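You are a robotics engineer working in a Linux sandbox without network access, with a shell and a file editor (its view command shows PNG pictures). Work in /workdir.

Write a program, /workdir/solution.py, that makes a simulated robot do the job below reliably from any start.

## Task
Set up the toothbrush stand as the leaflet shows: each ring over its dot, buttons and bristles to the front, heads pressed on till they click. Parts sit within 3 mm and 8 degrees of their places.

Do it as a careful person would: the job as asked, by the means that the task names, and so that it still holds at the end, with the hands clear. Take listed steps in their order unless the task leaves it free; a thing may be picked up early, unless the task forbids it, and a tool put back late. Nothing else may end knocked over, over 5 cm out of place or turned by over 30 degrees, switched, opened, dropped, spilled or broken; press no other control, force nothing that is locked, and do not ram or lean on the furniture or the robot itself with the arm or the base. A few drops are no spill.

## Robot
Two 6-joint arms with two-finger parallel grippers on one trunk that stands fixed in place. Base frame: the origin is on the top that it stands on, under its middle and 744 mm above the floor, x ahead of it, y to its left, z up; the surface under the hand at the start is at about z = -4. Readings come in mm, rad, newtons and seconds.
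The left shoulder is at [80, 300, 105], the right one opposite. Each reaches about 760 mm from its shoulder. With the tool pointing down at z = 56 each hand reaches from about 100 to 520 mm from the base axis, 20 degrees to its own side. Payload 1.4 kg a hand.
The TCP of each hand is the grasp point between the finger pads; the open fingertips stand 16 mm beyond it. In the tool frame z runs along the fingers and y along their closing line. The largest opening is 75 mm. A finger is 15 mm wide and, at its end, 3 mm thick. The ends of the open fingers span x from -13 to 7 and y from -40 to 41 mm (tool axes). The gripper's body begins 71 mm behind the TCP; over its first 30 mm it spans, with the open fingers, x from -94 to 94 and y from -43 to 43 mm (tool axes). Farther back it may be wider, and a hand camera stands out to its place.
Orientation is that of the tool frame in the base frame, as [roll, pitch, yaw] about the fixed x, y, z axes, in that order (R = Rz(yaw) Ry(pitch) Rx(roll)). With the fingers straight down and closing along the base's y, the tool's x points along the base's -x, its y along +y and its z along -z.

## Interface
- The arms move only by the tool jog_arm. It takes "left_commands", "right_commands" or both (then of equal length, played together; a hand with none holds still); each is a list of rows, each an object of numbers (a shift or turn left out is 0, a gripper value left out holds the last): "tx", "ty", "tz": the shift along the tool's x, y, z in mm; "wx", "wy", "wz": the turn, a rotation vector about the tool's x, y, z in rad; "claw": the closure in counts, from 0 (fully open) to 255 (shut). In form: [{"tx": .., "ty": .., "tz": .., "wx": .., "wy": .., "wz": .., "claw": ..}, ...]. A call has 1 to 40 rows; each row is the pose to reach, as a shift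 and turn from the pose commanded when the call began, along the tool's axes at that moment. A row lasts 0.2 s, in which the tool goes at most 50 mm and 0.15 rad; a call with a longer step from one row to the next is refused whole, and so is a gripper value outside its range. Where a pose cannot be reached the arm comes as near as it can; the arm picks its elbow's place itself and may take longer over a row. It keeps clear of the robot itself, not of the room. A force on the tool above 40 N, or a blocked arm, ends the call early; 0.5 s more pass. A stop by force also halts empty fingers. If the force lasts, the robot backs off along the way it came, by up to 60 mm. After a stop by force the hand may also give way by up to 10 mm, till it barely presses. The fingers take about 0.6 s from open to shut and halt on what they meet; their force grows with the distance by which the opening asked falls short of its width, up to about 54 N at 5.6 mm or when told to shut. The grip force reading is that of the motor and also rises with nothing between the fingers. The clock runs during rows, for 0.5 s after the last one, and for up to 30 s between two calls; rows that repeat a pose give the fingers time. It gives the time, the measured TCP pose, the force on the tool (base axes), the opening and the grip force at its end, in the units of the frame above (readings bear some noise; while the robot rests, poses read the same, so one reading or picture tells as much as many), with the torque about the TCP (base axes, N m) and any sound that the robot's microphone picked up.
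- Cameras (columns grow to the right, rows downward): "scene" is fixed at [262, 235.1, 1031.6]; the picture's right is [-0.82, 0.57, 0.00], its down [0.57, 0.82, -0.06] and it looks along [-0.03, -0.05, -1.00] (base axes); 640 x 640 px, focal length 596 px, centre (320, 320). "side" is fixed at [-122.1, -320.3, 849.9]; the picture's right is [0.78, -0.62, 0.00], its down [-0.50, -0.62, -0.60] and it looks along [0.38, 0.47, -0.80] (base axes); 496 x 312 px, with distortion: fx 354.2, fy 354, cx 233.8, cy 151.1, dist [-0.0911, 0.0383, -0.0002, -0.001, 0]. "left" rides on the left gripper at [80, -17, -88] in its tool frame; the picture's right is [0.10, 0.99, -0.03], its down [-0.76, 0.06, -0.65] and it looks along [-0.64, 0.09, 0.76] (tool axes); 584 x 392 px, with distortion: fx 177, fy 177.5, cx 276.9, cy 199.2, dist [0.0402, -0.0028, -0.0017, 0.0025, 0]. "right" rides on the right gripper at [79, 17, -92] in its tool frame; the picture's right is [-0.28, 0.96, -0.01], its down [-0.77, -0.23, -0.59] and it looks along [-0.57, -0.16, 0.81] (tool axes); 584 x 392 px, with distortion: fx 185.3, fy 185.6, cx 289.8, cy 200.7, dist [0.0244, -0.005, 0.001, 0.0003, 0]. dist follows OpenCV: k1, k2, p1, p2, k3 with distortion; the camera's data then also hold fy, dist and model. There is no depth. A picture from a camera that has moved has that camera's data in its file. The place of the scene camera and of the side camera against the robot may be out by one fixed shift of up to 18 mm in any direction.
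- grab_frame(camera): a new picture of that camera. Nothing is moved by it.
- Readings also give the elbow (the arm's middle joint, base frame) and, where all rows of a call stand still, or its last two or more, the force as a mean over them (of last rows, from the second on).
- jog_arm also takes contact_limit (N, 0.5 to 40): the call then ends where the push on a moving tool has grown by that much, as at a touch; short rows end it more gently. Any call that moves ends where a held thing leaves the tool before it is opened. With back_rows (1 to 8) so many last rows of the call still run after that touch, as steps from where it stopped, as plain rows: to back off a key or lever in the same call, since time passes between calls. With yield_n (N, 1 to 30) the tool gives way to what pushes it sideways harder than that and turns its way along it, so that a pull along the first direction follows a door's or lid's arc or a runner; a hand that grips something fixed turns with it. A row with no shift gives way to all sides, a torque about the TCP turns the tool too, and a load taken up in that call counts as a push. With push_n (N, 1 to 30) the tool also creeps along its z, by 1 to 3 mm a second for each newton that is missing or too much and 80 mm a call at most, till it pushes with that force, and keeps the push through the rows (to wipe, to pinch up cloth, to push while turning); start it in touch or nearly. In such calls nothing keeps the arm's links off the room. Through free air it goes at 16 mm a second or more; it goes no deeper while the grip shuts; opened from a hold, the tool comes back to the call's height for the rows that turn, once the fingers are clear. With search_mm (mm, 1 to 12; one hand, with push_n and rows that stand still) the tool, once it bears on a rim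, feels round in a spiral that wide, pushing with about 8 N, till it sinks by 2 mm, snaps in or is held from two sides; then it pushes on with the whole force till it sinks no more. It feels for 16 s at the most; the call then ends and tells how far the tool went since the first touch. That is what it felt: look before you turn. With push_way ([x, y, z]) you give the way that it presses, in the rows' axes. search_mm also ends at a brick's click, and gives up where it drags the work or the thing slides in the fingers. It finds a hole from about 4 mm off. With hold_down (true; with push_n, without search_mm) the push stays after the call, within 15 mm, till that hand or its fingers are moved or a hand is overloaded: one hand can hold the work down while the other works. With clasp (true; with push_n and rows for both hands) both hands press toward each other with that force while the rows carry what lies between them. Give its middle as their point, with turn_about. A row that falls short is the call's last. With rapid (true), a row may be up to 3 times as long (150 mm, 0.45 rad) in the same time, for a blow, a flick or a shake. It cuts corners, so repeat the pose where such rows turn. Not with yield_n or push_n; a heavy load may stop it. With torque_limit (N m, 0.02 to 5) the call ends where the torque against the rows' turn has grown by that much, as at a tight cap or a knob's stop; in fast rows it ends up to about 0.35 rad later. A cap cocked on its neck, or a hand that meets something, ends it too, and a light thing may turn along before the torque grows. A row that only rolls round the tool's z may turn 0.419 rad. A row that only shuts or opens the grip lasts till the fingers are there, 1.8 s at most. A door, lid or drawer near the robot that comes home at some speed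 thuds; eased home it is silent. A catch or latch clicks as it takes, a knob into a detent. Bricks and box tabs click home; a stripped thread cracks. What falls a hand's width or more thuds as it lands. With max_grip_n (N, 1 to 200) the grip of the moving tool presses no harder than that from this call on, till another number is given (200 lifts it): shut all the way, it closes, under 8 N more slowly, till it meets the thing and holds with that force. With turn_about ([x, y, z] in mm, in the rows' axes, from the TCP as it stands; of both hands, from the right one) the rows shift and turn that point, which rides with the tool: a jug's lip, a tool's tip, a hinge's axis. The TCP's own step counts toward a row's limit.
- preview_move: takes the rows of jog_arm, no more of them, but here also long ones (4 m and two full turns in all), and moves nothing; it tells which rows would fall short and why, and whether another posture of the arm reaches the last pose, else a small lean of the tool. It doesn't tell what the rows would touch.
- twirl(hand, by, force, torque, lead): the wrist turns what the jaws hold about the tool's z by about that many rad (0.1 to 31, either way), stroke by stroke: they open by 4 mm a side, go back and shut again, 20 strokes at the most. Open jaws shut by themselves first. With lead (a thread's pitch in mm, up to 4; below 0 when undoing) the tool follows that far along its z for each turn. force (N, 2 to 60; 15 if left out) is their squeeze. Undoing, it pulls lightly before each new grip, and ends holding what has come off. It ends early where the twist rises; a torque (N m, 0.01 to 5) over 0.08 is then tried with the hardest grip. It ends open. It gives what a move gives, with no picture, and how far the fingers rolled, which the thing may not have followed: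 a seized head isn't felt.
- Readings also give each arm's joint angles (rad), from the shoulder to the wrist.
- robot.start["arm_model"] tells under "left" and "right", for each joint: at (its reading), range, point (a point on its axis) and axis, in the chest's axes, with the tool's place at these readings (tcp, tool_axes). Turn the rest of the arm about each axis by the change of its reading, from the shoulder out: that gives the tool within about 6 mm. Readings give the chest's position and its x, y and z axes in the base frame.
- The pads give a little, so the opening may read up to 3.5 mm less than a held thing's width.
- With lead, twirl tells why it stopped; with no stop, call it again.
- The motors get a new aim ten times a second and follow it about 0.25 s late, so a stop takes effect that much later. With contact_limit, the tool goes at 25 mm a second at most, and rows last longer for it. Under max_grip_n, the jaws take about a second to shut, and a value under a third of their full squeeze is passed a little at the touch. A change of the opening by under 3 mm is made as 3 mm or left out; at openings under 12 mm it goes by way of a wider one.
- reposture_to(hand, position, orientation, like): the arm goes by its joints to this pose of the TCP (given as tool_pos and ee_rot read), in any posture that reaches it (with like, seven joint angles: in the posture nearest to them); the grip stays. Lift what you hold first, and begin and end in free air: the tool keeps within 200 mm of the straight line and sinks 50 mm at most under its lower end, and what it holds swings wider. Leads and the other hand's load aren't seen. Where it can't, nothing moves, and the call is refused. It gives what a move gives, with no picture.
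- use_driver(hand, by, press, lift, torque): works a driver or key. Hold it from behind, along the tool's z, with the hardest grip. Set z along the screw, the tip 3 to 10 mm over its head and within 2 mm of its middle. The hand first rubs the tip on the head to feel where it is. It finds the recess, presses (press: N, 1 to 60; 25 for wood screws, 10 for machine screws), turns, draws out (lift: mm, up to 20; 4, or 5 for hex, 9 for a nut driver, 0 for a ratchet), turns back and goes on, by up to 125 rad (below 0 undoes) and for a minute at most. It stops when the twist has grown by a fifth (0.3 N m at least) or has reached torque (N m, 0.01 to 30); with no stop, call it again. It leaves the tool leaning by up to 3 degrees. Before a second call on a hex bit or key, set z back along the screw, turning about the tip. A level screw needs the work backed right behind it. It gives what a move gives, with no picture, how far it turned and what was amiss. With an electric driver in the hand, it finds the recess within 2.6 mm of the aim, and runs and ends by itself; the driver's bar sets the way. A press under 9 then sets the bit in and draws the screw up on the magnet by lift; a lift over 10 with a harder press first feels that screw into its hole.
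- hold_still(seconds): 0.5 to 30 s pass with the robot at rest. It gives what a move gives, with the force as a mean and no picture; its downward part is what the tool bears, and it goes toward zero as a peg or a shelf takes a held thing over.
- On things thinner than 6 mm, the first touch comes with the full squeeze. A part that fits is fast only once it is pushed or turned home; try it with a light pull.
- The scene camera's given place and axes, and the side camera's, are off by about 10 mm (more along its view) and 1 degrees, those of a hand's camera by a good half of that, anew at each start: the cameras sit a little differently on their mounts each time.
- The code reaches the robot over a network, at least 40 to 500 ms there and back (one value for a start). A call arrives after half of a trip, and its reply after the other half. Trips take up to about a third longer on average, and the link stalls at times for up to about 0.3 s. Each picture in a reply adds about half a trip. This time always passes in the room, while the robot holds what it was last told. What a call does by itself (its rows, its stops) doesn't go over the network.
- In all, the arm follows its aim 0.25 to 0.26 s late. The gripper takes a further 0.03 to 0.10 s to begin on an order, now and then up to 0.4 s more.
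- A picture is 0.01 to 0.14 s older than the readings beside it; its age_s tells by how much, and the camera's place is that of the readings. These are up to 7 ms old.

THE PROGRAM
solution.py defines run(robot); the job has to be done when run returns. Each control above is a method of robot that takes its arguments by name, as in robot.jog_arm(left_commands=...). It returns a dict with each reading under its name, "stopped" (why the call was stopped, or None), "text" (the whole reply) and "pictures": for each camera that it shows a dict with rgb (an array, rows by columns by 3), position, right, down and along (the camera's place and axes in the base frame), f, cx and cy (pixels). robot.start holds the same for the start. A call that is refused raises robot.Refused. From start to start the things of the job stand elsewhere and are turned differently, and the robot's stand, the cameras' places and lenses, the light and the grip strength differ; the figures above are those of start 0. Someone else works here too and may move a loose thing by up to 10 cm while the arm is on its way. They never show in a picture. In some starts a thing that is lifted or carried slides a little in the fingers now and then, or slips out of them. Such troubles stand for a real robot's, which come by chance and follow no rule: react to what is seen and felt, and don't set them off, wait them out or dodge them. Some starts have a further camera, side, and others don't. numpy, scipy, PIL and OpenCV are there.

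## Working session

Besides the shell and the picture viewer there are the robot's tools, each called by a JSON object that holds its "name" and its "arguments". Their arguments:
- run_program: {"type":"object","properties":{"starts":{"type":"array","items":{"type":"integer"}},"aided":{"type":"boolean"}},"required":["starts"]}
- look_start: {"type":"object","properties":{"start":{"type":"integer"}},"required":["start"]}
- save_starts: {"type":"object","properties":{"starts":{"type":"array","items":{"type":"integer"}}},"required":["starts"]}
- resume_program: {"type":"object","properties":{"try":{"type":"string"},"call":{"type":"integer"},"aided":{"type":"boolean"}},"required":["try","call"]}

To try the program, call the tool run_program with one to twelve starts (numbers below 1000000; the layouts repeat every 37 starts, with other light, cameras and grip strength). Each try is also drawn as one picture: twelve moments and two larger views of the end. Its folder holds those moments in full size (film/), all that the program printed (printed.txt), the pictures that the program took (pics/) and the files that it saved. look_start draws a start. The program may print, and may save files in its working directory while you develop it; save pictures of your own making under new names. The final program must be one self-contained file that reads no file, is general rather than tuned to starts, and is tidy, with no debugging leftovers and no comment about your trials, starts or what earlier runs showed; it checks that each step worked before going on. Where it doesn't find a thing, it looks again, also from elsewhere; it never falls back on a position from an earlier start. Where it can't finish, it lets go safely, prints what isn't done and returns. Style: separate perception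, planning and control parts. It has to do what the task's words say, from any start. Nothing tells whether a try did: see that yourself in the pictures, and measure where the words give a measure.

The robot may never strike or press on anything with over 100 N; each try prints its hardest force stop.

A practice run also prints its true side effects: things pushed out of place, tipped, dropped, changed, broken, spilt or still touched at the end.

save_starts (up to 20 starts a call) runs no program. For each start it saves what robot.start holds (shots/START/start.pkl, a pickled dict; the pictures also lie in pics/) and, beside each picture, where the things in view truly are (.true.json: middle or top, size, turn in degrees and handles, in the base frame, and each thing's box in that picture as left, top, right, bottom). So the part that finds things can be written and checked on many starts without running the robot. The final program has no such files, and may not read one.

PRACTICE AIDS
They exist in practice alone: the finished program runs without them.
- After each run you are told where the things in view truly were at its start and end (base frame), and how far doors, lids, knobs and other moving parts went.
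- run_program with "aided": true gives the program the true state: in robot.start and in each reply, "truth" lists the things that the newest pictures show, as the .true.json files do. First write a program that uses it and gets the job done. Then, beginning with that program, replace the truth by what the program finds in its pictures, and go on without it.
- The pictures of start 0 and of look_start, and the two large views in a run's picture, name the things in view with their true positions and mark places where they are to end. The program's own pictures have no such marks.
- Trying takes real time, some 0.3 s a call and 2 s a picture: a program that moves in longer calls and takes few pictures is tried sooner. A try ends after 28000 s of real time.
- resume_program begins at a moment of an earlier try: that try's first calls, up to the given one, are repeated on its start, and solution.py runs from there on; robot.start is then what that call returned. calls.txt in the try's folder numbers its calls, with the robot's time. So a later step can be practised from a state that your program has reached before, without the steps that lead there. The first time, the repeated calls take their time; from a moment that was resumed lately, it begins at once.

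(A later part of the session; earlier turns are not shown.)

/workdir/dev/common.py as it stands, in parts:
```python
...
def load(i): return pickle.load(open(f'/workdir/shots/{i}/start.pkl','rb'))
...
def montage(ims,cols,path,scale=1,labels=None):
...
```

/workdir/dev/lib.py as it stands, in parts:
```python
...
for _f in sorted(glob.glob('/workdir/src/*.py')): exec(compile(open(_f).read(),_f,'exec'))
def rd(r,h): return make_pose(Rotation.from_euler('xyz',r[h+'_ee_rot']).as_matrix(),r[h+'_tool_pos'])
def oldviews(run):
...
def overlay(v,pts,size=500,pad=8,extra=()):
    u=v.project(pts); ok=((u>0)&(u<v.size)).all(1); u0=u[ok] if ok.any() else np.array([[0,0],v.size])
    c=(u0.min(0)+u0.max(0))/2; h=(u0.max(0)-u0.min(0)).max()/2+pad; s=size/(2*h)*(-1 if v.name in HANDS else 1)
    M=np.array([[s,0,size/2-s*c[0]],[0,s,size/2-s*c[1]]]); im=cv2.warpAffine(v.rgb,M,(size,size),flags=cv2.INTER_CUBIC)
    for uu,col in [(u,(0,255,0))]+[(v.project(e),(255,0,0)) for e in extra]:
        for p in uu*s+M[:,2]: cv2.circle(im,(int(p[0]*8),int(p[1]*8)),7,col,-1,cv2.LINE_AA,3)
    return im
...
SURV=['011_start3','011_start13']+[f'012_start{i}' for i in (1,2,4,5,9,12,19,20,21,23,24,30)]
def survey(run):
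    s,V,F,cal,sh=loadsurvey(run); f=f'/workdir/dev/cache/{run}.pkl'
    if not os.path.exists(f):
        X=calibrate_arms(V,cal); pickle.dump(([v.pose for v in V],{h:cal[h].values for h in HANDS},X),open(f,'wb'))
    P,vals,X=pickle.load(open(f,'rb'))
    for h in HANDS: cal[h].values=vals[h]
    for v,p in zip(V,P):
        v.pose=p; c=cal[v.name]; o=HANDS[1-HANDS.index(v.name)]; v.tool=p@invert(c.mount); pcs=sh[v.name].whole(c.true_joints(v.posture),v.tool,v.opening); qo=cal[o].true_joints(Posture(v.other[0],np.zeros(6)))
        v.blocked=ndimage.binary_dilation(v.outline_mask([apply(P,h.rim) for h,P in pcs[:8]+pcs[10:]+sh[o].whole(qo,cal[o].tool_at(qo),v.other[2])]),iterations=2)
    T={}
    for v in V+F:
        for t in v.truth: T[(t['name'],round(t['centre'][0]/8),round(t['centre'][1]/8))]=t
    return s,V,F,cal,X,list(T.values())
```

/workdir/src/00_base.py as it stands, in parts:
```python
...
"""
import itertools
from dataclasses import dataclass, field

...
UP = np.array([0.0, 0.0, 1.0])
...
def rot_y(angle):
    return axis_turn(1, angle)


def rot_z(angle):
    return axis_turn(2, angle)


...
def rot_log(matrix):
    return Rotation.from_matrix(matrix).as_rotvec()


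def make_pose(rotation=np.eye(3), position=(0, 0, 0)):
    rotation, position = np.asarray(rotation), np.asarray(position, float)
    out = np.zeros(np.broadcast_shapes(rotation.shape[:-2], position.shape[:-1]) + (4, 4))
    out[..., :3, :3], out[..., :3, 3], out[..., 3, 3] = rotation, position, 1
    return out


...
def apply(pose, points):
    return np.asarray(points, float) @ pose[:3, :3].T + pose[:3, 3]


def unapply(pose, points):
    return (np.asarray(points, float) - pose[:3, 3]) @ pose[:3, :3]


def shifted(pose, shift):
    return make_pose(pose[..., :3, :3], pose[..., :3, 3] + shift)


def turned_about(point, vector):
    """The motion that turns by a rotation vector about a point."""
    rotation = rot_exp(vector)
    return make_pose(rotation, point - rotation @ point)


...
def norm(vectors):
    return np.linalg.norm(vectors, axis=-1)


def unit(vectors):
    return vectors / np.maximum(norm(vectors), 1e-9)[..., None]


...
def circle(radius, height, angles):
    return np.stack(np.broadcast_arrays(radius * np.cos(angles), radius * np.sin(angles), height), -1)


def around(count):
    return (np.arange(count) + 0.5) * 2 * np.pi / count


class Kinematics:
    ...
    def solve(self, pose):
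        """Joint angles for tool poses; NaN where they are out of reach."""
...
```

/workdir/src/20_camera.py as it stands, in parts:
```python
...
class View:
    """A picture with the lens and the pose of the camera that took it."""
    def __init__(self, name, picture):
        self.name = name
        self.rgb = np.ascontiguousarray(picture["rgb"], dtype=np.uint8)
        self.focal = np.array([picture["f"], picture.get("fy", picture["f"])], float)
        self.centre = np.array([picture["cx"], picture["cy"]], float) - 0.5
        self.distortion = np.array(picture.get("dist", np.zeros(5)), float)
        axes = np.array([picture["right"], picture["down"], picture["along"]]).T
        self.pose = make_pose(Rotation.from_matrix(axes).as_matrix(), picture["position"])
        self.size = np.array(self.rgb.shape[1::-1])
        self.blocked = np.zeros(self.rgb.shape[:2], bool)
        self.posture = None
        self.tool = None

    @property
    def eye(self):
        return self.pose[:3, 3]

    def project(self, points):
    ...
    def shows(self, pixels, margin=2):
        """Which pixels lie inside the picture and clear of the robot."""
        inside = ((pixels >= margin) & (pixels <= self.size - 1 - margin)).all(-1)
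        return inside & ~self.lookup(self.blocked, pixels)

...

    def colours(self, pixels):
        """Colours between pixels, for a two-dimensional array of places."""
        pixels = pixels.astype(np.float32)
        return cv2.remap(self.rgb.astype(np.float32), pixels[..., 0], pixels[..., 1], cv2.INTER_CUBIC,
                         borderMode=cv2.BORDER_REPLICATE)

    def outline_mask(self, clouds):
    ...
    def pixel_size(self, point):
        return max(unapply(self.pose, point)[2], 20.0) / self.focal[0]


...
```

View /workdir/pics/a.png

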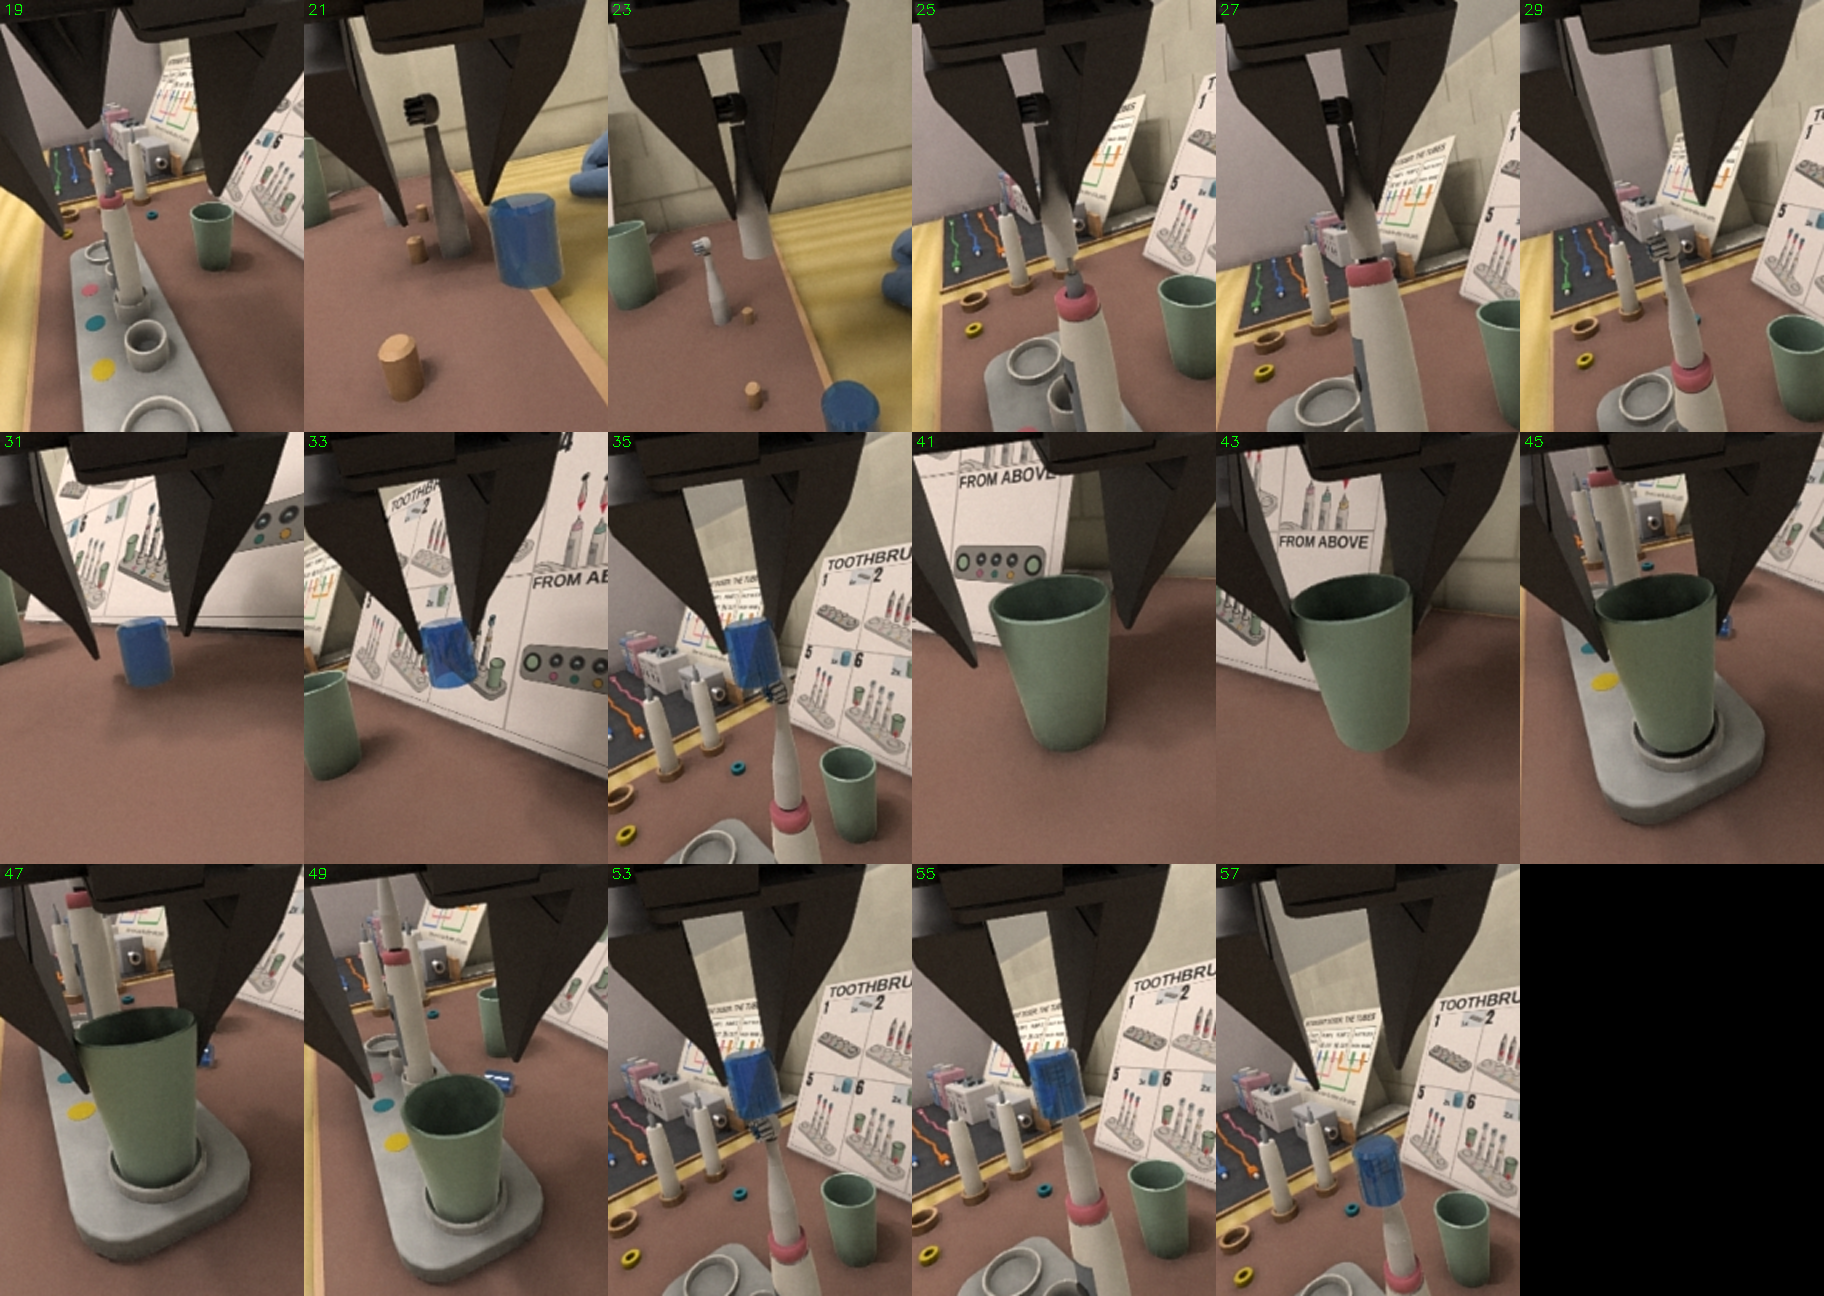

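View /workdir/pics/b.png

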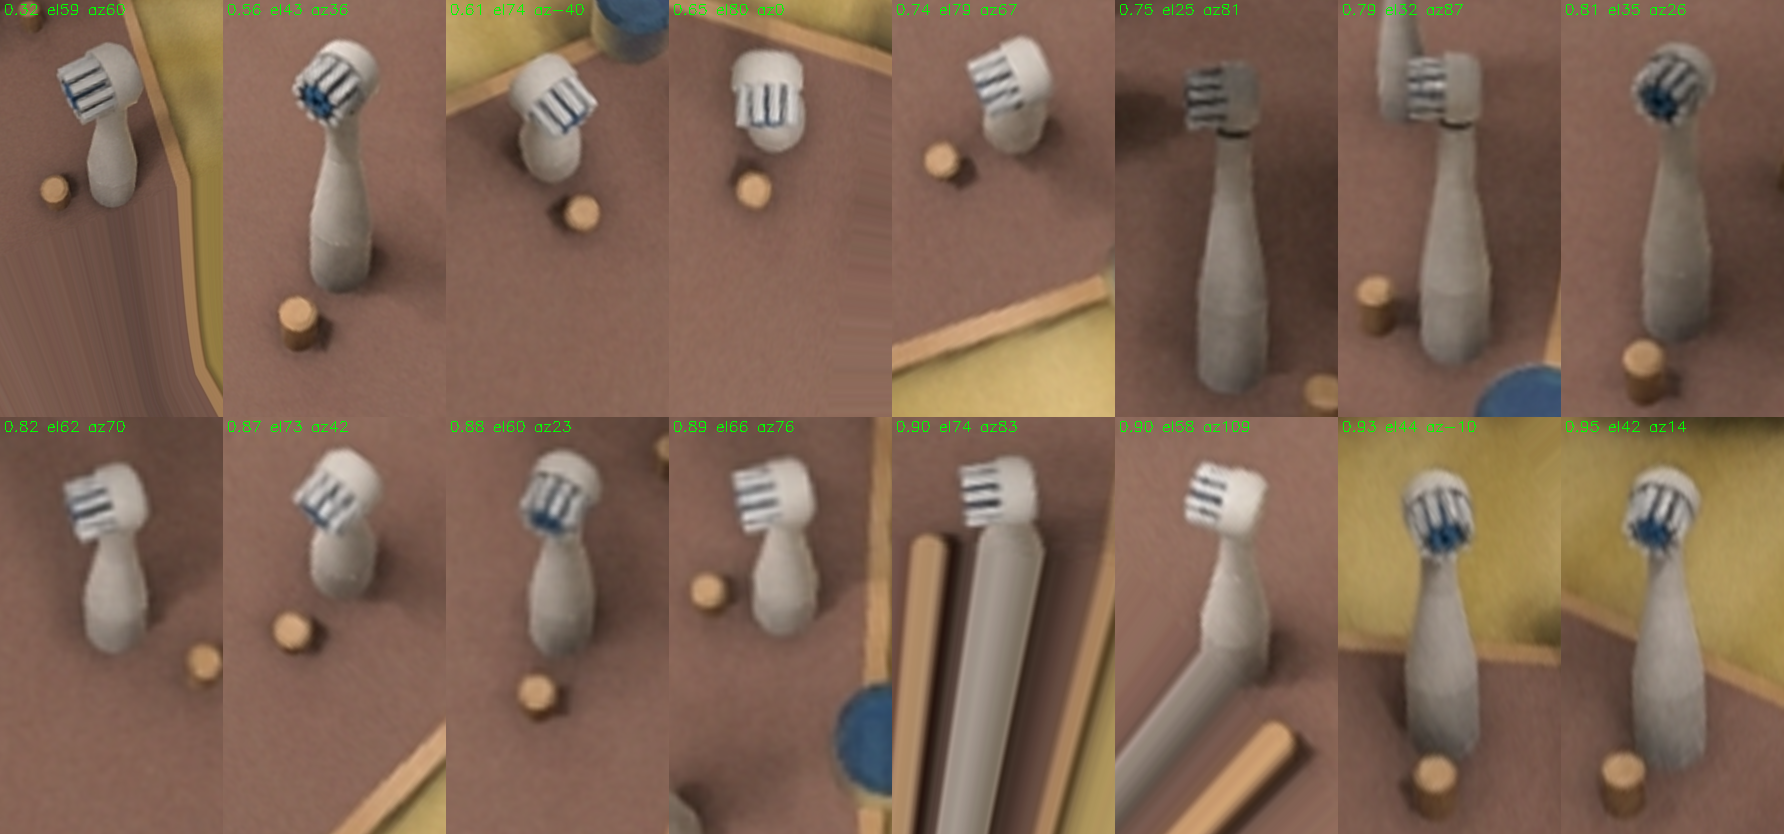

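```bash
cd /workdir/dev && cat > t23.py <<'E'
from lib import *
for r in SURV:
    s,V,F,cal,X,T=survey(r)
    st=[t for t in T if t['name'].endswith('stand')]
    print(r,st and (st[0]['centre'],st[0]['size'],st[0]['yaw'],st[0]['foot_top_z']),{t['name'].split()[-1]:t['size'] for t in T if t['name'].endswith(('handle','cup','head','cover','ring'))})
s,V,F,cal,X,T=survey('012_start20'); st=[t for t in T if t['name'].endswith('stand')][0]
P=make_pose(rot_z(np.radians(st['yaw'])),st['centre'][:2]+[5.6]); ims=[]
for z in (0,14,17,25,40):
    x,y=np.meshgrid(np.arange(-170,170,.2),np.arange(58,-58,-.2)); p=apply(P,np.stack([x,y,0*x+z],-1)); L=[]
    for v in sorted(V,key=lambda v:norm(v.eye-P[:3,3]))[:16]:
        u=v.project(p); c=v.colours(u); c[~v.shows(u)]=np.nan; L.append(c)
    im=np.nan_to_num(np.nanmean(L,0)).clip(0,255).astype(np.uint8)
    for xx in range(-160,170,20): im[::6,int((xx+170)*5)]=(0,255,0)
    for yy in range(-50,60,10): im[int((58-yy)*5),::6]=(0,255,0) if yy else (255,0,0)
    ims.append(im)
montage([ims[2],ims[3],ims[4]],1,'a.png',1)
E
python t23.py 2>&1 | grep -v Warn
```

```text
011_start3 ([321.0, 104.0, 28.0], [320.0, 99.0, 40.0], -100.0, [8.0, 47.0]) {'handle': [27.0, 27.0, 152.0], 'ring': [21.0, 20.0, 9.0], 'cover': [23.0, 23.0, 28.0], 'cup': [53.0, 53.0, 77.0], 'head': [15.0, 17.0, 73.0]}
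011_start13 ([226.0, -334.0, 18.0], [309.0, 95.0, 38.0], -97.0, [-1.0, 37.0]) {'handle': [26.0, 26.0, 147.0], 'ring': [21.0, 20.0, 9.0], 'cover': [23.0, 23.0, 27.0], 'cup': [51.0, 51.0, 75.0], 'head': [15.0, 17.0, 70.0]}
012_start1 ([253.0, 191.0, 23.0], [312.0, 96.0, 39.0], -76.0, [4.0, 42.0]) {'handle': [26.0, 26.0, 148.0], 'ring': [21.0, 20.0, 9.0], 'cover': [23.0, 23.0, 27.0], 'cup': [52.0, 52.0, 75.0], 'head': [15.0, 17.0, 71.0]}
012_start2 ([304.0, 68.0, 19.0], [309.0, 95.0, 38.0], -100.0, [0.0, 38.0]) {'handle': [26.0, 26.0, 147.0], 'ring': [21.0, 20.0, 9.0], 'cover': [23.0, 23.0, 27.0], 'cup': [52.0, 52.0, 75.0], 'head': [15.0, 17.0, 70.0]}
012_start4 ([265.0, 53.0, 26.0], [300.0, 92.0, 37.0], -99.0, [8.0, 45.0]) {'handle': [25.0, 25.0, 142.0], 'ring': [20.0, 19.0, 8.0], 'cover': [22.0, 22.0, 26.0], 'cup': [50.0, 50.0, 72.0], 'head': [14.0, 16.0, 68.0]}
012_start5 ([318.0, 107.0, 23.0], [314.0, 97.0, 39.0], -100.0, [4.0, 42.0]) {'handle': [26.0, 26.0, 149.0], 'ring': [21.0, 20.0, 9.0], 'cover': [23.0, 23.0, 27.0], 'cup': [52.0, 52.0, 76.0], 'head': [15.0, 17.0, 71.0]}
012_start9 ([268.0, 94.0, 21.0], [306.0, 95.0, 38.0], -91.0, [2.0, 40.0]) {'handle': [26.0, 26.0, 146.0], 'ring': [20.0, 19.0, 9.0], 'cover': [22.0, 22.0, 26.0], 'cup': [51.0, 51.0, 74.0], 'head': [15.0, 16.0, 70.0]}
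012_start12 ([238.0, 167.0, 23.0], [304.0, 94.0, 38.0], -80.0, [4.0, 41.0]) {'handle': [25.0, 25.0, 145.0], 'ring': [20.0, 19.0, 8.0], 'cover': [22.0, 22.0, 26.0], 'cup': [51.0, 51.0, 73.0], 'head': [15.0, 16.0, 69.0]}
012_start19 ([285.0, 54.0, 18.0], [313.0, 97.0, 39.0], -98.0, [-1.0, 37.0]) {'handle': [26.0, 26.0, 149.0], 'ring': [21.0, 20.0, 9.0], 'cover': [23.0, 23.0, 27.0], 'cup': [52.0, 52.0, 76.0], 'head': [15.0, 17.0, 71.0]}
012_start20 ([297.0, -277.0, 26.0], [323.0, 100.0, 40.0], -85.0, [6.0, 45.0]) {'handle': [27.0, 27.0, 154.0], 'ring': [22.0, 20.0, 9.0], 'cover': [24.0, 24.0, 28.0], 'cup': [54.0, 54.0, 78.0], 'head': [16.0, 17.0, 74.0]}
012_start21 ([294.0, 44.0, 19.0], [318.0, 98.0, 39.0], -83.0, [-1.0, 39.0]) {'handle': [26.0, 26.0, 151.0], 'ring': [21.0, 20.0, 9.0], 'cover': [23.0, 23.0, 27.0], 'cup': [53.0, 53.0, 77.0], 'head': [15.0, 17.0, 72.0]}
012_start23 ([270.0, -274.0, 18.0], [304.0, 94.0, 38.0], -89.0, [-1.0, 37.0]) {'handle': [25.0, 25.0, 144.0], 'ring': [20.0, 19.0, 8.0], 'cover': [22.0, 22.0, 26.0], 'cup': [51.0, 51.0, 73.0], 'head': [15.0, 16.0, 69.0]}
012_start24 ([296.0, -191.0, 24.0], [322.0, 99.0, 40.0], -84.0, [4.0, 43.0]) {'handle': [27.0, 27.0, 153.0], 'ring': [21.0, 20.0, 9.0], 'cover': [23.0, 23.0, 28.0], 'cup': [54.0, 54.0, 78.0], 'head': [15.0, 17.0, 73.0]}
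012_start30 ([294.0, -23.0, 27.0], [316.0, 98.0, 39.0], -95.0, [7.0, 46.0]) {'handle': [26.0, 26.0, 150.0], 'ring': [21.0, 20.0, 9.0], 'cover': [23.0, 23.0, 27.0], 'cup': [53.0, 53.0, 76.0], 'head': [15.0, 17.0, 72.0]}
```

View /workdir/pics/a.png

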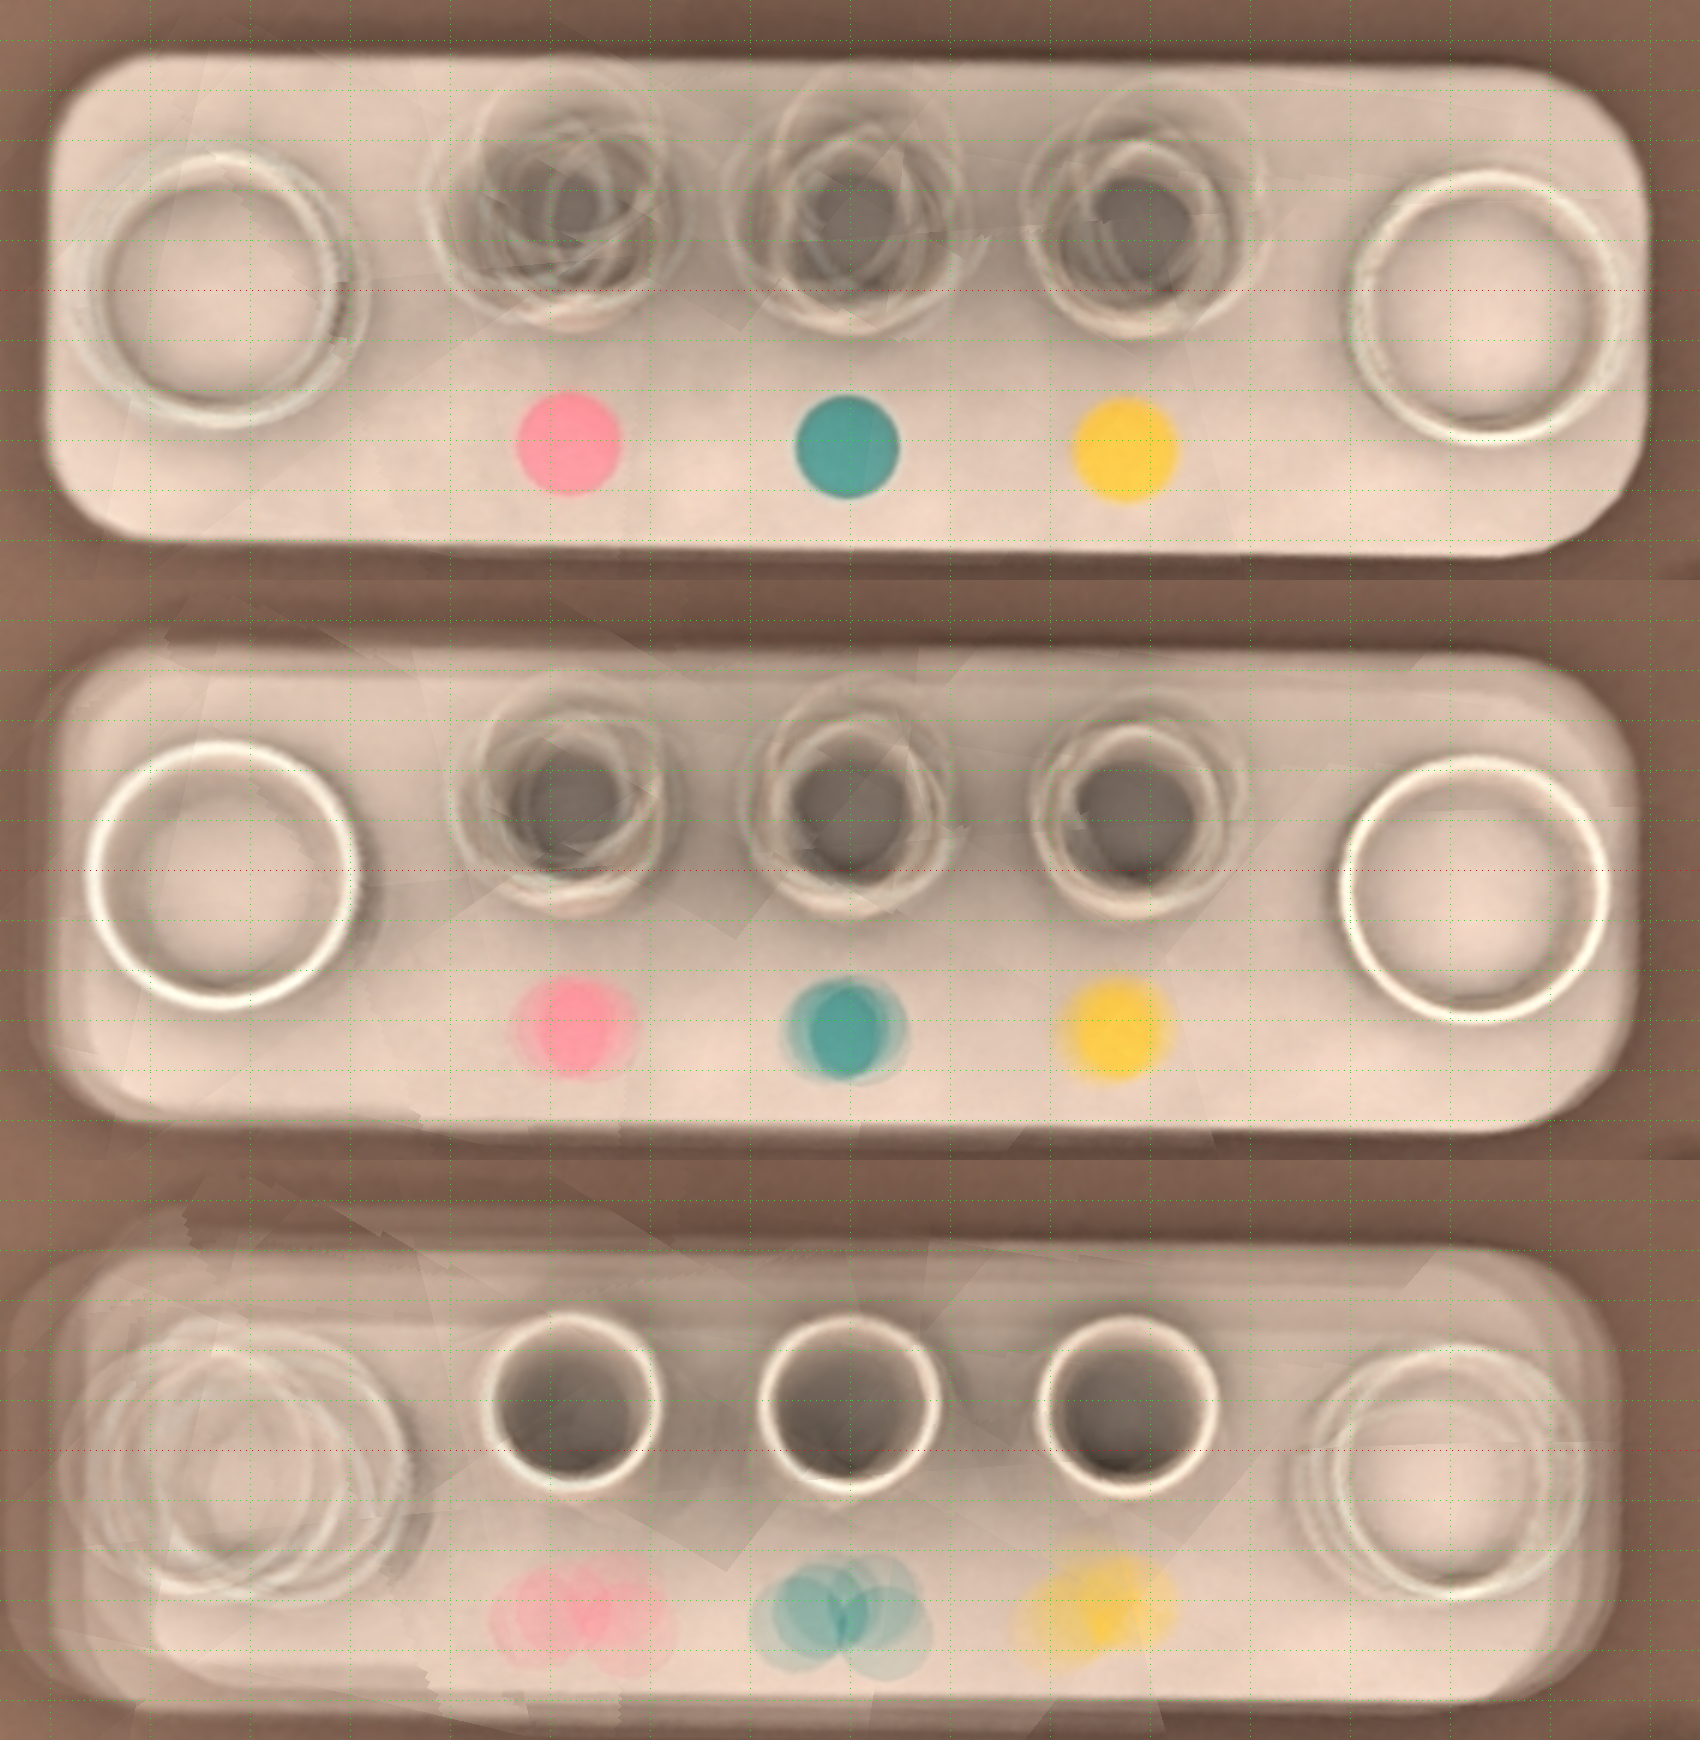

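```bash
cd /workdir
cat > src/05_things.py <<'E'


# ======================================================================================
# The things of the job, at their nominal size
# ======================================================================================

class Shape:
    """A rigid thing, as creases that can show as edges and as a stack of thin discs.

    A crease is a point, a tangent and the normals of the two faces that meet there.
    A disc is a centre, an axis, a radius, the slope of its rim and half its thickness.
    """

    def __init__(self, scale):
        self.scale = scale
        self.creases = np.zeros((0, 4, 3))
        self.marks = np.zeros((0, 4, 3))
        self.discs = np.zeros((0, 9))

    def add_wall(self, profile, centres, angles, pose=np.eye(4)):
        """Adds the creases of a profile of (radius, height) that is swept around some centres."""
        profile = self.scale * np.array(profile, float)
        steps = np.diff(np.vstack([profile[0] * [0, 1], profile, profile[-1] * [0, 1]]), axis=0)
        normals = unit(steps[:, ::-1] * [1, -1])
        for corner, below, above in zip(profile, normals, normals[1:]):
            rows = np.stack([self.scale * centres + circle(*corner, angles), circle(1, 0, angles + np.pi / 2),
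                             circle(*below, angles), circle(*above, angles)], 1) @ pose[:3, :3].T
            rows[:, 0] += pose[:3, 3]
            self.creases = np.vstack([self.creases, rows])

    def add_round(self, profile, rotation=np.eye(3), position=(0, 0, 0)):
        pose = make_pose(rotation, self.scale * np.array(position))
        self.add_wall(profile, 0, around(int(10 + 2 * max(radius for radius, _ in profile))), pose)
        for low, high in itertools.pairwise(self.scale * np.array(profile, float)):
            count = int(np.ceil((high[1] - low[1]) / 2.5))
            for share in (np.arange(count) + 0.5) / max(count, 1):
                radius, height = low + share * (high - low)
                disc = np.r_[apply(pose, height * UP), pose[:3, 2], radius, np.divide(*(high - low)),
                             (high[1] - low[1]) / count / 2]
                self.discs = np.vstack([self.discs, disc])

    def add_mark(self, points, tangents, normals):
        """Adds the border of a painted patch."""
        rows = np.stack(np.broadcast_arrays(self.scale * points, tangents, 0 * points, normals), 1)
        self.marks = np.vstack([self.marks, rows])

    def outline(self, eye, marks=True):
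        """Points of the edges that an eye can see, each with the direction out of the thing."""
        creases = np.vstack([self.creases, self.marks]) if marks else self.creases
        sight = eye - creases[:, 0]
        first, second = ((creases[:, 2:] * sight[:, None]).sum(2) > 0.02 * norm(sight)[:, None]).T
        outward = unit(np.cross(creases[:, 1], sight)) * np.where(second, 1, -1)[:, None]
        points, directions = [creases[first != second, 0]], [outward[first != second]]
        centres, axes, radii, slopes, _ = np.hsplit(self.discs, [3, 6, 7, 8])
        rise = ((eye - centres) * axes).sum(1, keepdims=True)
        level = eye - centres - rise * axes
        cosine = (radii + slopes * rise) / np.maximum(norm(level), 1e-6)[:, None]
        grazed = abs(cosine[:, 0]) < 1
        for side in (-1, 1):
            radial = cosine * unit(level) + side * np.sqrt(abs(1 - cosine ** 2)) * np.cross(axes, unit(level))
            points.append((centres + radii * radial)[grazed])
            directions.append(unit(radial - slopes * axes)[grazed])
        points, directions = np.vstack(points), np.vstack(directions)
        seen = ~self.hides(eye, points + 0.6 * directions, 0.0, behind=not marks)
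        return points[seen], directions[seen]

    def hides(self, eye, points, margin, behind=False):
        """Which lines of sight pass through the thing, before their points or also behind them."""
        centres, axes, (radii, slopes, halves) = self.discs[:, :3] - eye, self.discs[:, 3:6], self.discs[:, 6:].T
        rays = unit(points - eye)
        climb, height, ahead = rays @ axes.T + 1e-9, (centres * axes).sum(1), rays @ centres.T
        nearest = (ahead - climb * height) / np.maximum(1 - climb ** 2, 1e-9)
        nearest = np.clip(nearest, height / climb - halves / abs(climb), height / climb + halves / abs(climb))
        radial = nearest ** 2 - 2 * nearest * ahead + (centres ** 2).sum(1) - (nearest * climb - height) ** 2
        inside = radial < (radii + slopes * (nearest * climb - height) + margin) ** 2
        return (inside & (nearest > 0) & (behind | (nearest < norm(points - eye)[:, None]))).any(1)

    def rims(self, count=12):
        """Points around each disc."""
        centres, axes, radii = self.discs[:, None, :3], self.discs[:, None, 3:6], self.discs[:, None, 6:7]
        sideways, angles = np.array([0.0, 1.0, 0.0]), around(count)[:, None]
        return centres + radii * (np.cos(angles) * sideways + np.sin(angles) * np.cross(axes, sideways))


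@dataclass(frozen=True)
class Kind:
    """A sort of part. Its frame has its origin under its foot, z up and x to its front."""
    name: str
    profile: tuple
    keyed: bool = False
    reversible: bool = False

    @property
    def radius(self):
        return max(radius for radius, _ in self.profile)


HANDLE = Kind("handle", ((12.0, 0), (13.5, 2), (13.5, 100), (10.5, 125), (4.2, 125), (4.2, 141), (1.3, 146), (1.3, 154)), keyed=True)
RING = Kind("ring", ((8.8, 0), (10.6, 2.2), (10.6, 6.8), (8.8, 9)), reversible=True)
HEAD = Kind("head", ((7.6, 0), (7.0, 25), (3.2, 48), (3.0, 62)), keyed=True)
COVER = Kind("cover", ((11.8, 0), (11.8, 25), (9.5, 28)))
CUP = Kind("cup", ((21.0, 0), (27.0, 78)))
BRUSH, BRUSH_HEIGHT = ((5.0, -4), (6.3, -3), (6.3, 2.5), (5.8, 2.5), (5.8, 9.5)), 67.5
PANEL_HEIGHTS, PANEL_ANGLE = (34, 96), 0.7

PLATE, PLATE_CORNER, PLATE_TOP = ((28, 0), (28, 15), (26, 18)), (22, 134), 18
DOTS, DOT_RADIUS = np.array([(30, 56 * k, PLATE_TOP) for k in (-1, 0, 1)]), 10.3
SOCKETS, SOCKET_SIZE = np.array([(-10.5, 56 * k, PLATE_TOP) for k in (-1, 0, 1)]), (18.5, 22)
CUP_SEATS, CUP_SEAT_SIZE = np.array([(0, 126 * k, PLATE_TOP) for k in (-1, 1)]), (27.5, 8)


@functools.cache
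def part_shape(kind, scale):
    shape = Shape(scale)
    shape.add_round(kind.profile)
    if kind is HEAD:
        shape.add_round(BRUSH, rot_y(np.pi / 2), BRUSH_HEIGHT * UP)
    if kind is HANDLE:
        for side in (-1, 1):
            shape.add_mark(circle(kind.radius, np.linspace(*PANEL_HEIGHTS, 20), side * PANEL_ANGLE),
                           side * UP, circle(1, 0, side * PANEL_ANGLE))
    return shape


@functools.cache
def stand_shape(scale):
    shape = Shape(scale)
    angles = around(32)
    signs = np.sign(circle(1, 0, angles))
    along = np.linspace(-0.97, 0.97, 40)
    centres = np.vstack([signs] + [np.c_[0 * along + side, along, 0 * along] for side in (1, -1)]
                        + [np.c_[along, 0 * along + side, 0 * along][::3] for side in (1, -1)])
    turns = np.r_[angles, np.repeat([0, np.pi], 40), np.repeat([np.pi / 2, -np.pi / 2], 14)]
    shape.add_wall(PLATE, centres * np.r_[PLATE_CORNER, 0], turns)
    for dot in DOTS:
        shape.add_mark(dot + circle(DOT_RADIUS, 0, angles), circle(1, 0, angles + np.pi / 2), UP)
    return shape
E
cat > src/22_edges.py <<'E'


# ======================================================================================
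# Perception: fitting outlines to the edges in pictures
# ======================================================================================

def find_edges(view, points, outward, reach):
    """Looks across projected outline points for the nearest strong edge.

    Returns how many pixels outward each edge lies, the directions of the search and a weight for each.
    """
    pixels = view.project(points)
    along = unit(view.project(points + 0.1 * np.cross(unit(points - view.eye), outward)) - pixels)
    across = along[:, ::-1] * [1, -1]
    steps = np.arange(-np.ceil(2 * reach) - 2, np.ceil(2 * reach) + 3) / 2
    line = pixels[:, None] + steps[:, None] * across[:, None]
    strips = view.sample(view.levels, np.hstack([line + side * along[:, None] for side in (-0.8, 0, 0.8)]))
    profile = strips.reshape(len(points), 3, len(steps), 3).mean(1)
    slope = norm(profile[:, 2:] - profile[:, :-2])
    before, here, after, steps = slope[:, :-2], slope[:, 1:-1], slope[:, 2:], steps[2:-2]
    score = np.sqrt(here) * ((here >= before) & (here > after)) * np.exp(-0.5 * (steps / reach) ** 2)
    pick = np.arange(len(points)), score.argmax(1)
    before, here, after = before[pick], here[pick], after[pick]
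    offset = steps[pick[1]] + np.clip(0.25 * (after - before) / np.maximum(2 * here - before - after, 1e-6), -0.3, 0.3)
    return offset, across, (score[pick] > 0) * np.clip((here - 4) / 12, 0, 1)


def open_to_view(view, points, others):
    """Which points the picture shows, clear of the robot and of other things."""
    seen = view.shows(view.project(points)) & (unapply(view.pose, points)[..., 2] > 20)
    for other in others:
        if seen.any():
            seen[seen] = ~other.hides(view.eye, points[seen])
    return seen


@dataclass
class Fit:
    """A fitted pose, the growth in size, the share of the outline that lies on edges, and the share in view."""
    pose: np.ndarray
    growth: float
    support: float
    seen: float


def fit_outline(shape, pose, views, freedom, others=(), reach=4.0, pivot=None, growth=0.0):
    """Moves a shape until its outline lies on the pictures' edges.

    The columns of freedom are the likely errors of the pose: shifts and turns about the pivot.
    Each picture may be out by a small shift of its own, and all edges by a common swell.
    """
    pivot = apply(pose, shape.creases[:, 0].mean(0)) if pivot is None else pivot
    size = freedom.shape[1]
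    values = np.zeros(size + 2 + 2 * len(views))

    def current():
        motion = freedom @ values[:size]
        return shifted(turned_about(pivot, motion[3:]) @ pose, motion[:3]), pivot + motion[:3], 1 + growth * values[size]

    for span in np.maximum(reach * 0.72 ** np.arange(8), 1.5):
        moved, centre, grown = current()
        normal, pull = np.eye(len(values)), -values.copy()
        on_edge = in_view = best_share = 0.0
        for k, view in enumerate(views):
            points, outward = shape.outline(unapply(moved, view.eye))
            points, outward = apply(moved, grown * points), outward @ moved[:3, :3].T
            seen = open_to_view(view, points, others)
            if seen.sum() < 5:
                continue
            points, outward, pixel = points[seen], outward[seen], view.pixel_size(centre)
            offsets, across, weights = find_edges(view, points, outward, span)
            gradient = ((view.project(points[:, None] + 0.1 * np.eye(3)) - view.project(points)[:, None])
                        * across[:, None]).sum(2) / 0.1
            slopes = np.zeros((len(points), len(values)))
            slopes[:, :size] = np.hstack([gradient, np.cross(points - centre, gradient)]) @ freedom
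            slopes[:, size] = growth * (gradient * (points - moved[:3, 3])).sum(1)
            slopes[:, size + 1] = 0.2
            slopes[:, size + 2 + 2 * k:size + 4 + 2 * k] = across * view.doubt / pixel
            errors = offsets - slopes[:, size + 1:] @ values[size + 1:]
            worth = min(1.0, 1.2 / pixel) ** 2
            on_edge += worth * ((weights > 0.15) & (abs(errors) < max(0.8, 0.7 / pixel))).sum()
            in_view, best_share = in_view + worth * len(points), max(best_share, seen.mean())
            weights = worth * weights / (1 + (errors / (0.35 * span)) ** 2) / 0.8 ** 2
            normal += slopes.T @ (slopes * weights[:, None])
            pull += slopes.T @ (weights * errors)
        values += np.linalg.solve(normal, pull)
    moved, _, grown = current()
    return Fit(moved, grown, on_edge / max(in_view, 1e-6), best_share)
E
python - <<'E'
import re
p='/workdir/src/20_camera.py'; s=open(p).read()
s=s.replace('''    def colours(self, pixels):
        """Colours between pixels, for a two-dimensional array of places."""
        pixels = pixels.astype(np.float32)
        return cv2.remap(self.rgb.astype(np.float32), pixels[..., 0], pixels[..., 1], cv2.INTER_CUBIC,
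                         borderMode=cv2.BORDER_REPLICATE)
''','''    @staticmethod
    def sample(image, pixels, method=cv2.INTER_CUBIC):
        """Values between pixels, for a two-dimensional array of places."""
        return cv2.remap(image, pixels.astype(np.float32), None, method, borderMode=cv2.BORDER_REPLICATE)

    @functools.cached_property
    def levels(self):
        """The picture with its shadows stretched, for finding edges."""
        return 22 * np.sqrt(self.rgb.astype(np.float32) + 12)
''')
s=s.replace("        self.tool = None\n","        self.tool = None\n        self.doubt = 0.6\n")
open(p,'w').write(s)
p='/workdir/src/00_base.py'; s=open(p).read()
s=s.replace("import itertools\n","import functools\nimport itertools\n"); open(p,'w').write(s)
p='/workdir/dev/lib.py'; s=open(p).read()
s=s.replace("def rd(r,h)","View.colours=lambda self,p:self.sample(self.rgb.astype(np.float32),p); View.doubt=.6\ndef rd(r,h)")
s=s.replace("        v.pose=p; c=cal[v.name]; o=","        v.pose=p; v.doubt=.25; c=cal[v.name]; o=")
s+='''
KN={'handle':HANDLE,'ring':RING,'head':HEAD,'cover':COVER,'cup':CUP}
def tparts(T):
    out=[]
    for t in T:
        k=KN.get(t['name'].split()[-1])
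        if k and not any(o[1]['name']==t['name'] and norm(np.array(o[1]['centre'])-t['centre'])<10 for o in out): out.append((k,t))
    return out
def nearviews(V,p,n=8):
    return sorted([v for v in V if v.shows(v.project(p),8) and unapply(v.pose,p)[2]>30],key=lambda v:v.pixel_size(p))[:n]
def showfit(shape,P,v,size=300,pad=8):
    return overlay(v,apply(P,shape.outline(unapply(P,v.eye))[0]),size,pad)
'''
open(p,'w').write(s)
E
cd dev && cat > t24.py <<'E'
from lib import *
import time
out=[]
for r in SURV:
    s,V,F,cal,X,T=survey(r); st=[t for t in T if t['name'].endswith('stand')][0]; sc=st['size'][0]/324
    P=make_pose(rot_z(np.radians(st['yaw']-90)),st['centre'][:2]+[st['foot_top_z'][0]]); t0=time.time()
    f=fit_outline(stand_shape(sc),P,nearviews(V,P[:3,3],14),np.diag([5,5,5,0,0,.05]),growth=.03)
    print(r,'stand',unapply(P,f.pose[:3,3]),'%.1f'%np.degrees(rot_log(P[:3,:3].T@f.pose[:3,:3])[2]),'g %.4f s %.2f %.2fs'%(f.growth,f.support,time.time()-t0))
    out.append((r,'stand',f,sc))
    for k,t in tparts(T):
        if t['tilt']>5: continue
        P=make_pose(rot_z(np.radians(t['yaw']-90)),t['centre'][:2]+[t['foot_top_z'][0]]); t0=time.time()
        f=fit_outline(part_shape(k,sc),P,nearviews(V,np.array(t['centre'])),np.diag([5,5,2,0,0,.2*k.keyed]),reach=3)
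        out.append((r,k.name,f,sc,np.r_[f.pose[:3,3]-P[:3,3],np.degrees(rot_log(P[:3,:3].T@f.pose[:3,:3])[2]),f.support,time.time()-t0]))
for n in KN:
    a=np.array([o[4] for o in out if o[1]==n]); print(n,a.mean(0),a.std(0),a.min(0),a.max(0))
pickle.dump([(o[0],o[1],o[2].pose,o[3]) for o in out],open('fits.pkl','wb'))
E
python t24.py
```

```text
011_start3 stand [ 2.99 -1.03 -3.76] -0.6 g 0.9974 s 0.87 0.17s
011_start13 stand [ 1.79  1.51 -2.33] 0.4 g 1.0020 s 0.81 0.10s
012_start1 stand [ 2.58 -0.26 -1.98] 0.5 g 0.9970 s 0.84 0.10s
012_start2 stand [ 1.45  0.33 -2.39] -0.3 g 1.0021 s 0.86 0.14s
012_start4 stand [ 1.74 -0.61 -2.44] -0.1 g 0.9965 s 0.85 0.14s
012_start5 stand [ 3.53  0.87 -2.1 ] 0.3 g 0.9943 s 0.86 0.14s
012_start9 stand [ 3.1  -0.12 -1.53] -0.0 g 0.9971 s 0.86 0.15s
012_start12 stand [-0.48 -1.76 -4.01] -0.5 g 1.0029 s 0.78 0.13s
012_start19 stand [ 1.93 -1.   -3.51] -0.5 g 0.9957 s 0.87 0.16s
012_start20 stand [ 2.22 -0.32 -1.28] -0.7 g 0.9946 s 0.90 0.14s
012_start21 stand [ 2.41 -0.52 -0.3 ] 0.3 g 0.9939 s 0.81 0.15s
012_start23 stand [ 2.48 -0.89 -2.27] -0.0 g 0.9958 s 0.79 0.14s
012_start24 stand [ 2.38  0.91 -2.93] 0.1 g 1.0008 s 0.84 0.16s
012_start30 stand [ 0.22 -0.44 -2.08] -0.3 g 0.9976 s 0.89 0.15s
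handle [-1.01  0.46 -1.82 -0.41  0.72  0.09] [1.26 0.7  1.25 5.91 0.12 0.01] [ -4.07  -1.4   -4.7  -19.74   0.36   0.07] [ 2.81  1.75  1.82 17.41  0.9   0.11]
ring [-1.98  0.48 -1.01  0.    0.74  0.05] [1.37 0.89 1.19 0.   0.18 0.  ] [-4.39 -1.01 -3.92  0.    0.33  0.04] [1.63 2.67 1.6  0.   0.92 0.06]
head [-0.71 -0.03 -2.44 -0.45  0.73  0.06] [0.91 1.14 1.47 4.04 0.11 0.01] [-2.58 -3.46 -5.37 -8.84  0.39  0.03] [ 1.64  1.99  1.33 10.43  0.91  0.08]
cover [-2.42  0.01 -2.53  0.    0.85  0.05] [1.11 1.21 2.12 0.   0.13 0.01] [-6.28 -4.15 -6.45  0.    0.41  0.01] [-0.14  2.2   3.87  0.    0.96  0.06]
cup [-1.68  0.12 -3.42  0.    0.81  0.07] [1.15 0.71 2.12 0.   0.13 0.  ] [-3.96 -2.1  -6.74  0.    0.59  0.06] [1.2  1.21 3.02 0.   0.97 0.08]
```

```bash
cd /workdir/dev && cat > t25.py <<'E'
from lib import *
r=sys.argv[1]; s,V,F,cal,X,T=survey(r); ims=[]
for rr,n,P,sc in pickle.load(open('fits.pkl','rb')):
    if rr!=r: continue
    sh=stand_shape(sc) if n=='stand' else part_shape(KN[n],sc)
    for v in nearviews(V,apply(P,sh.creases[:,0].mean(0)),4 if n=='stand' else 3)[::1 if n=='stand' else 2]: ims.append(showfit(sh,P,v,240))
montage(ims,8,'a.png')
E
python t25.py 012_start19
```

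```text
(no output)
```

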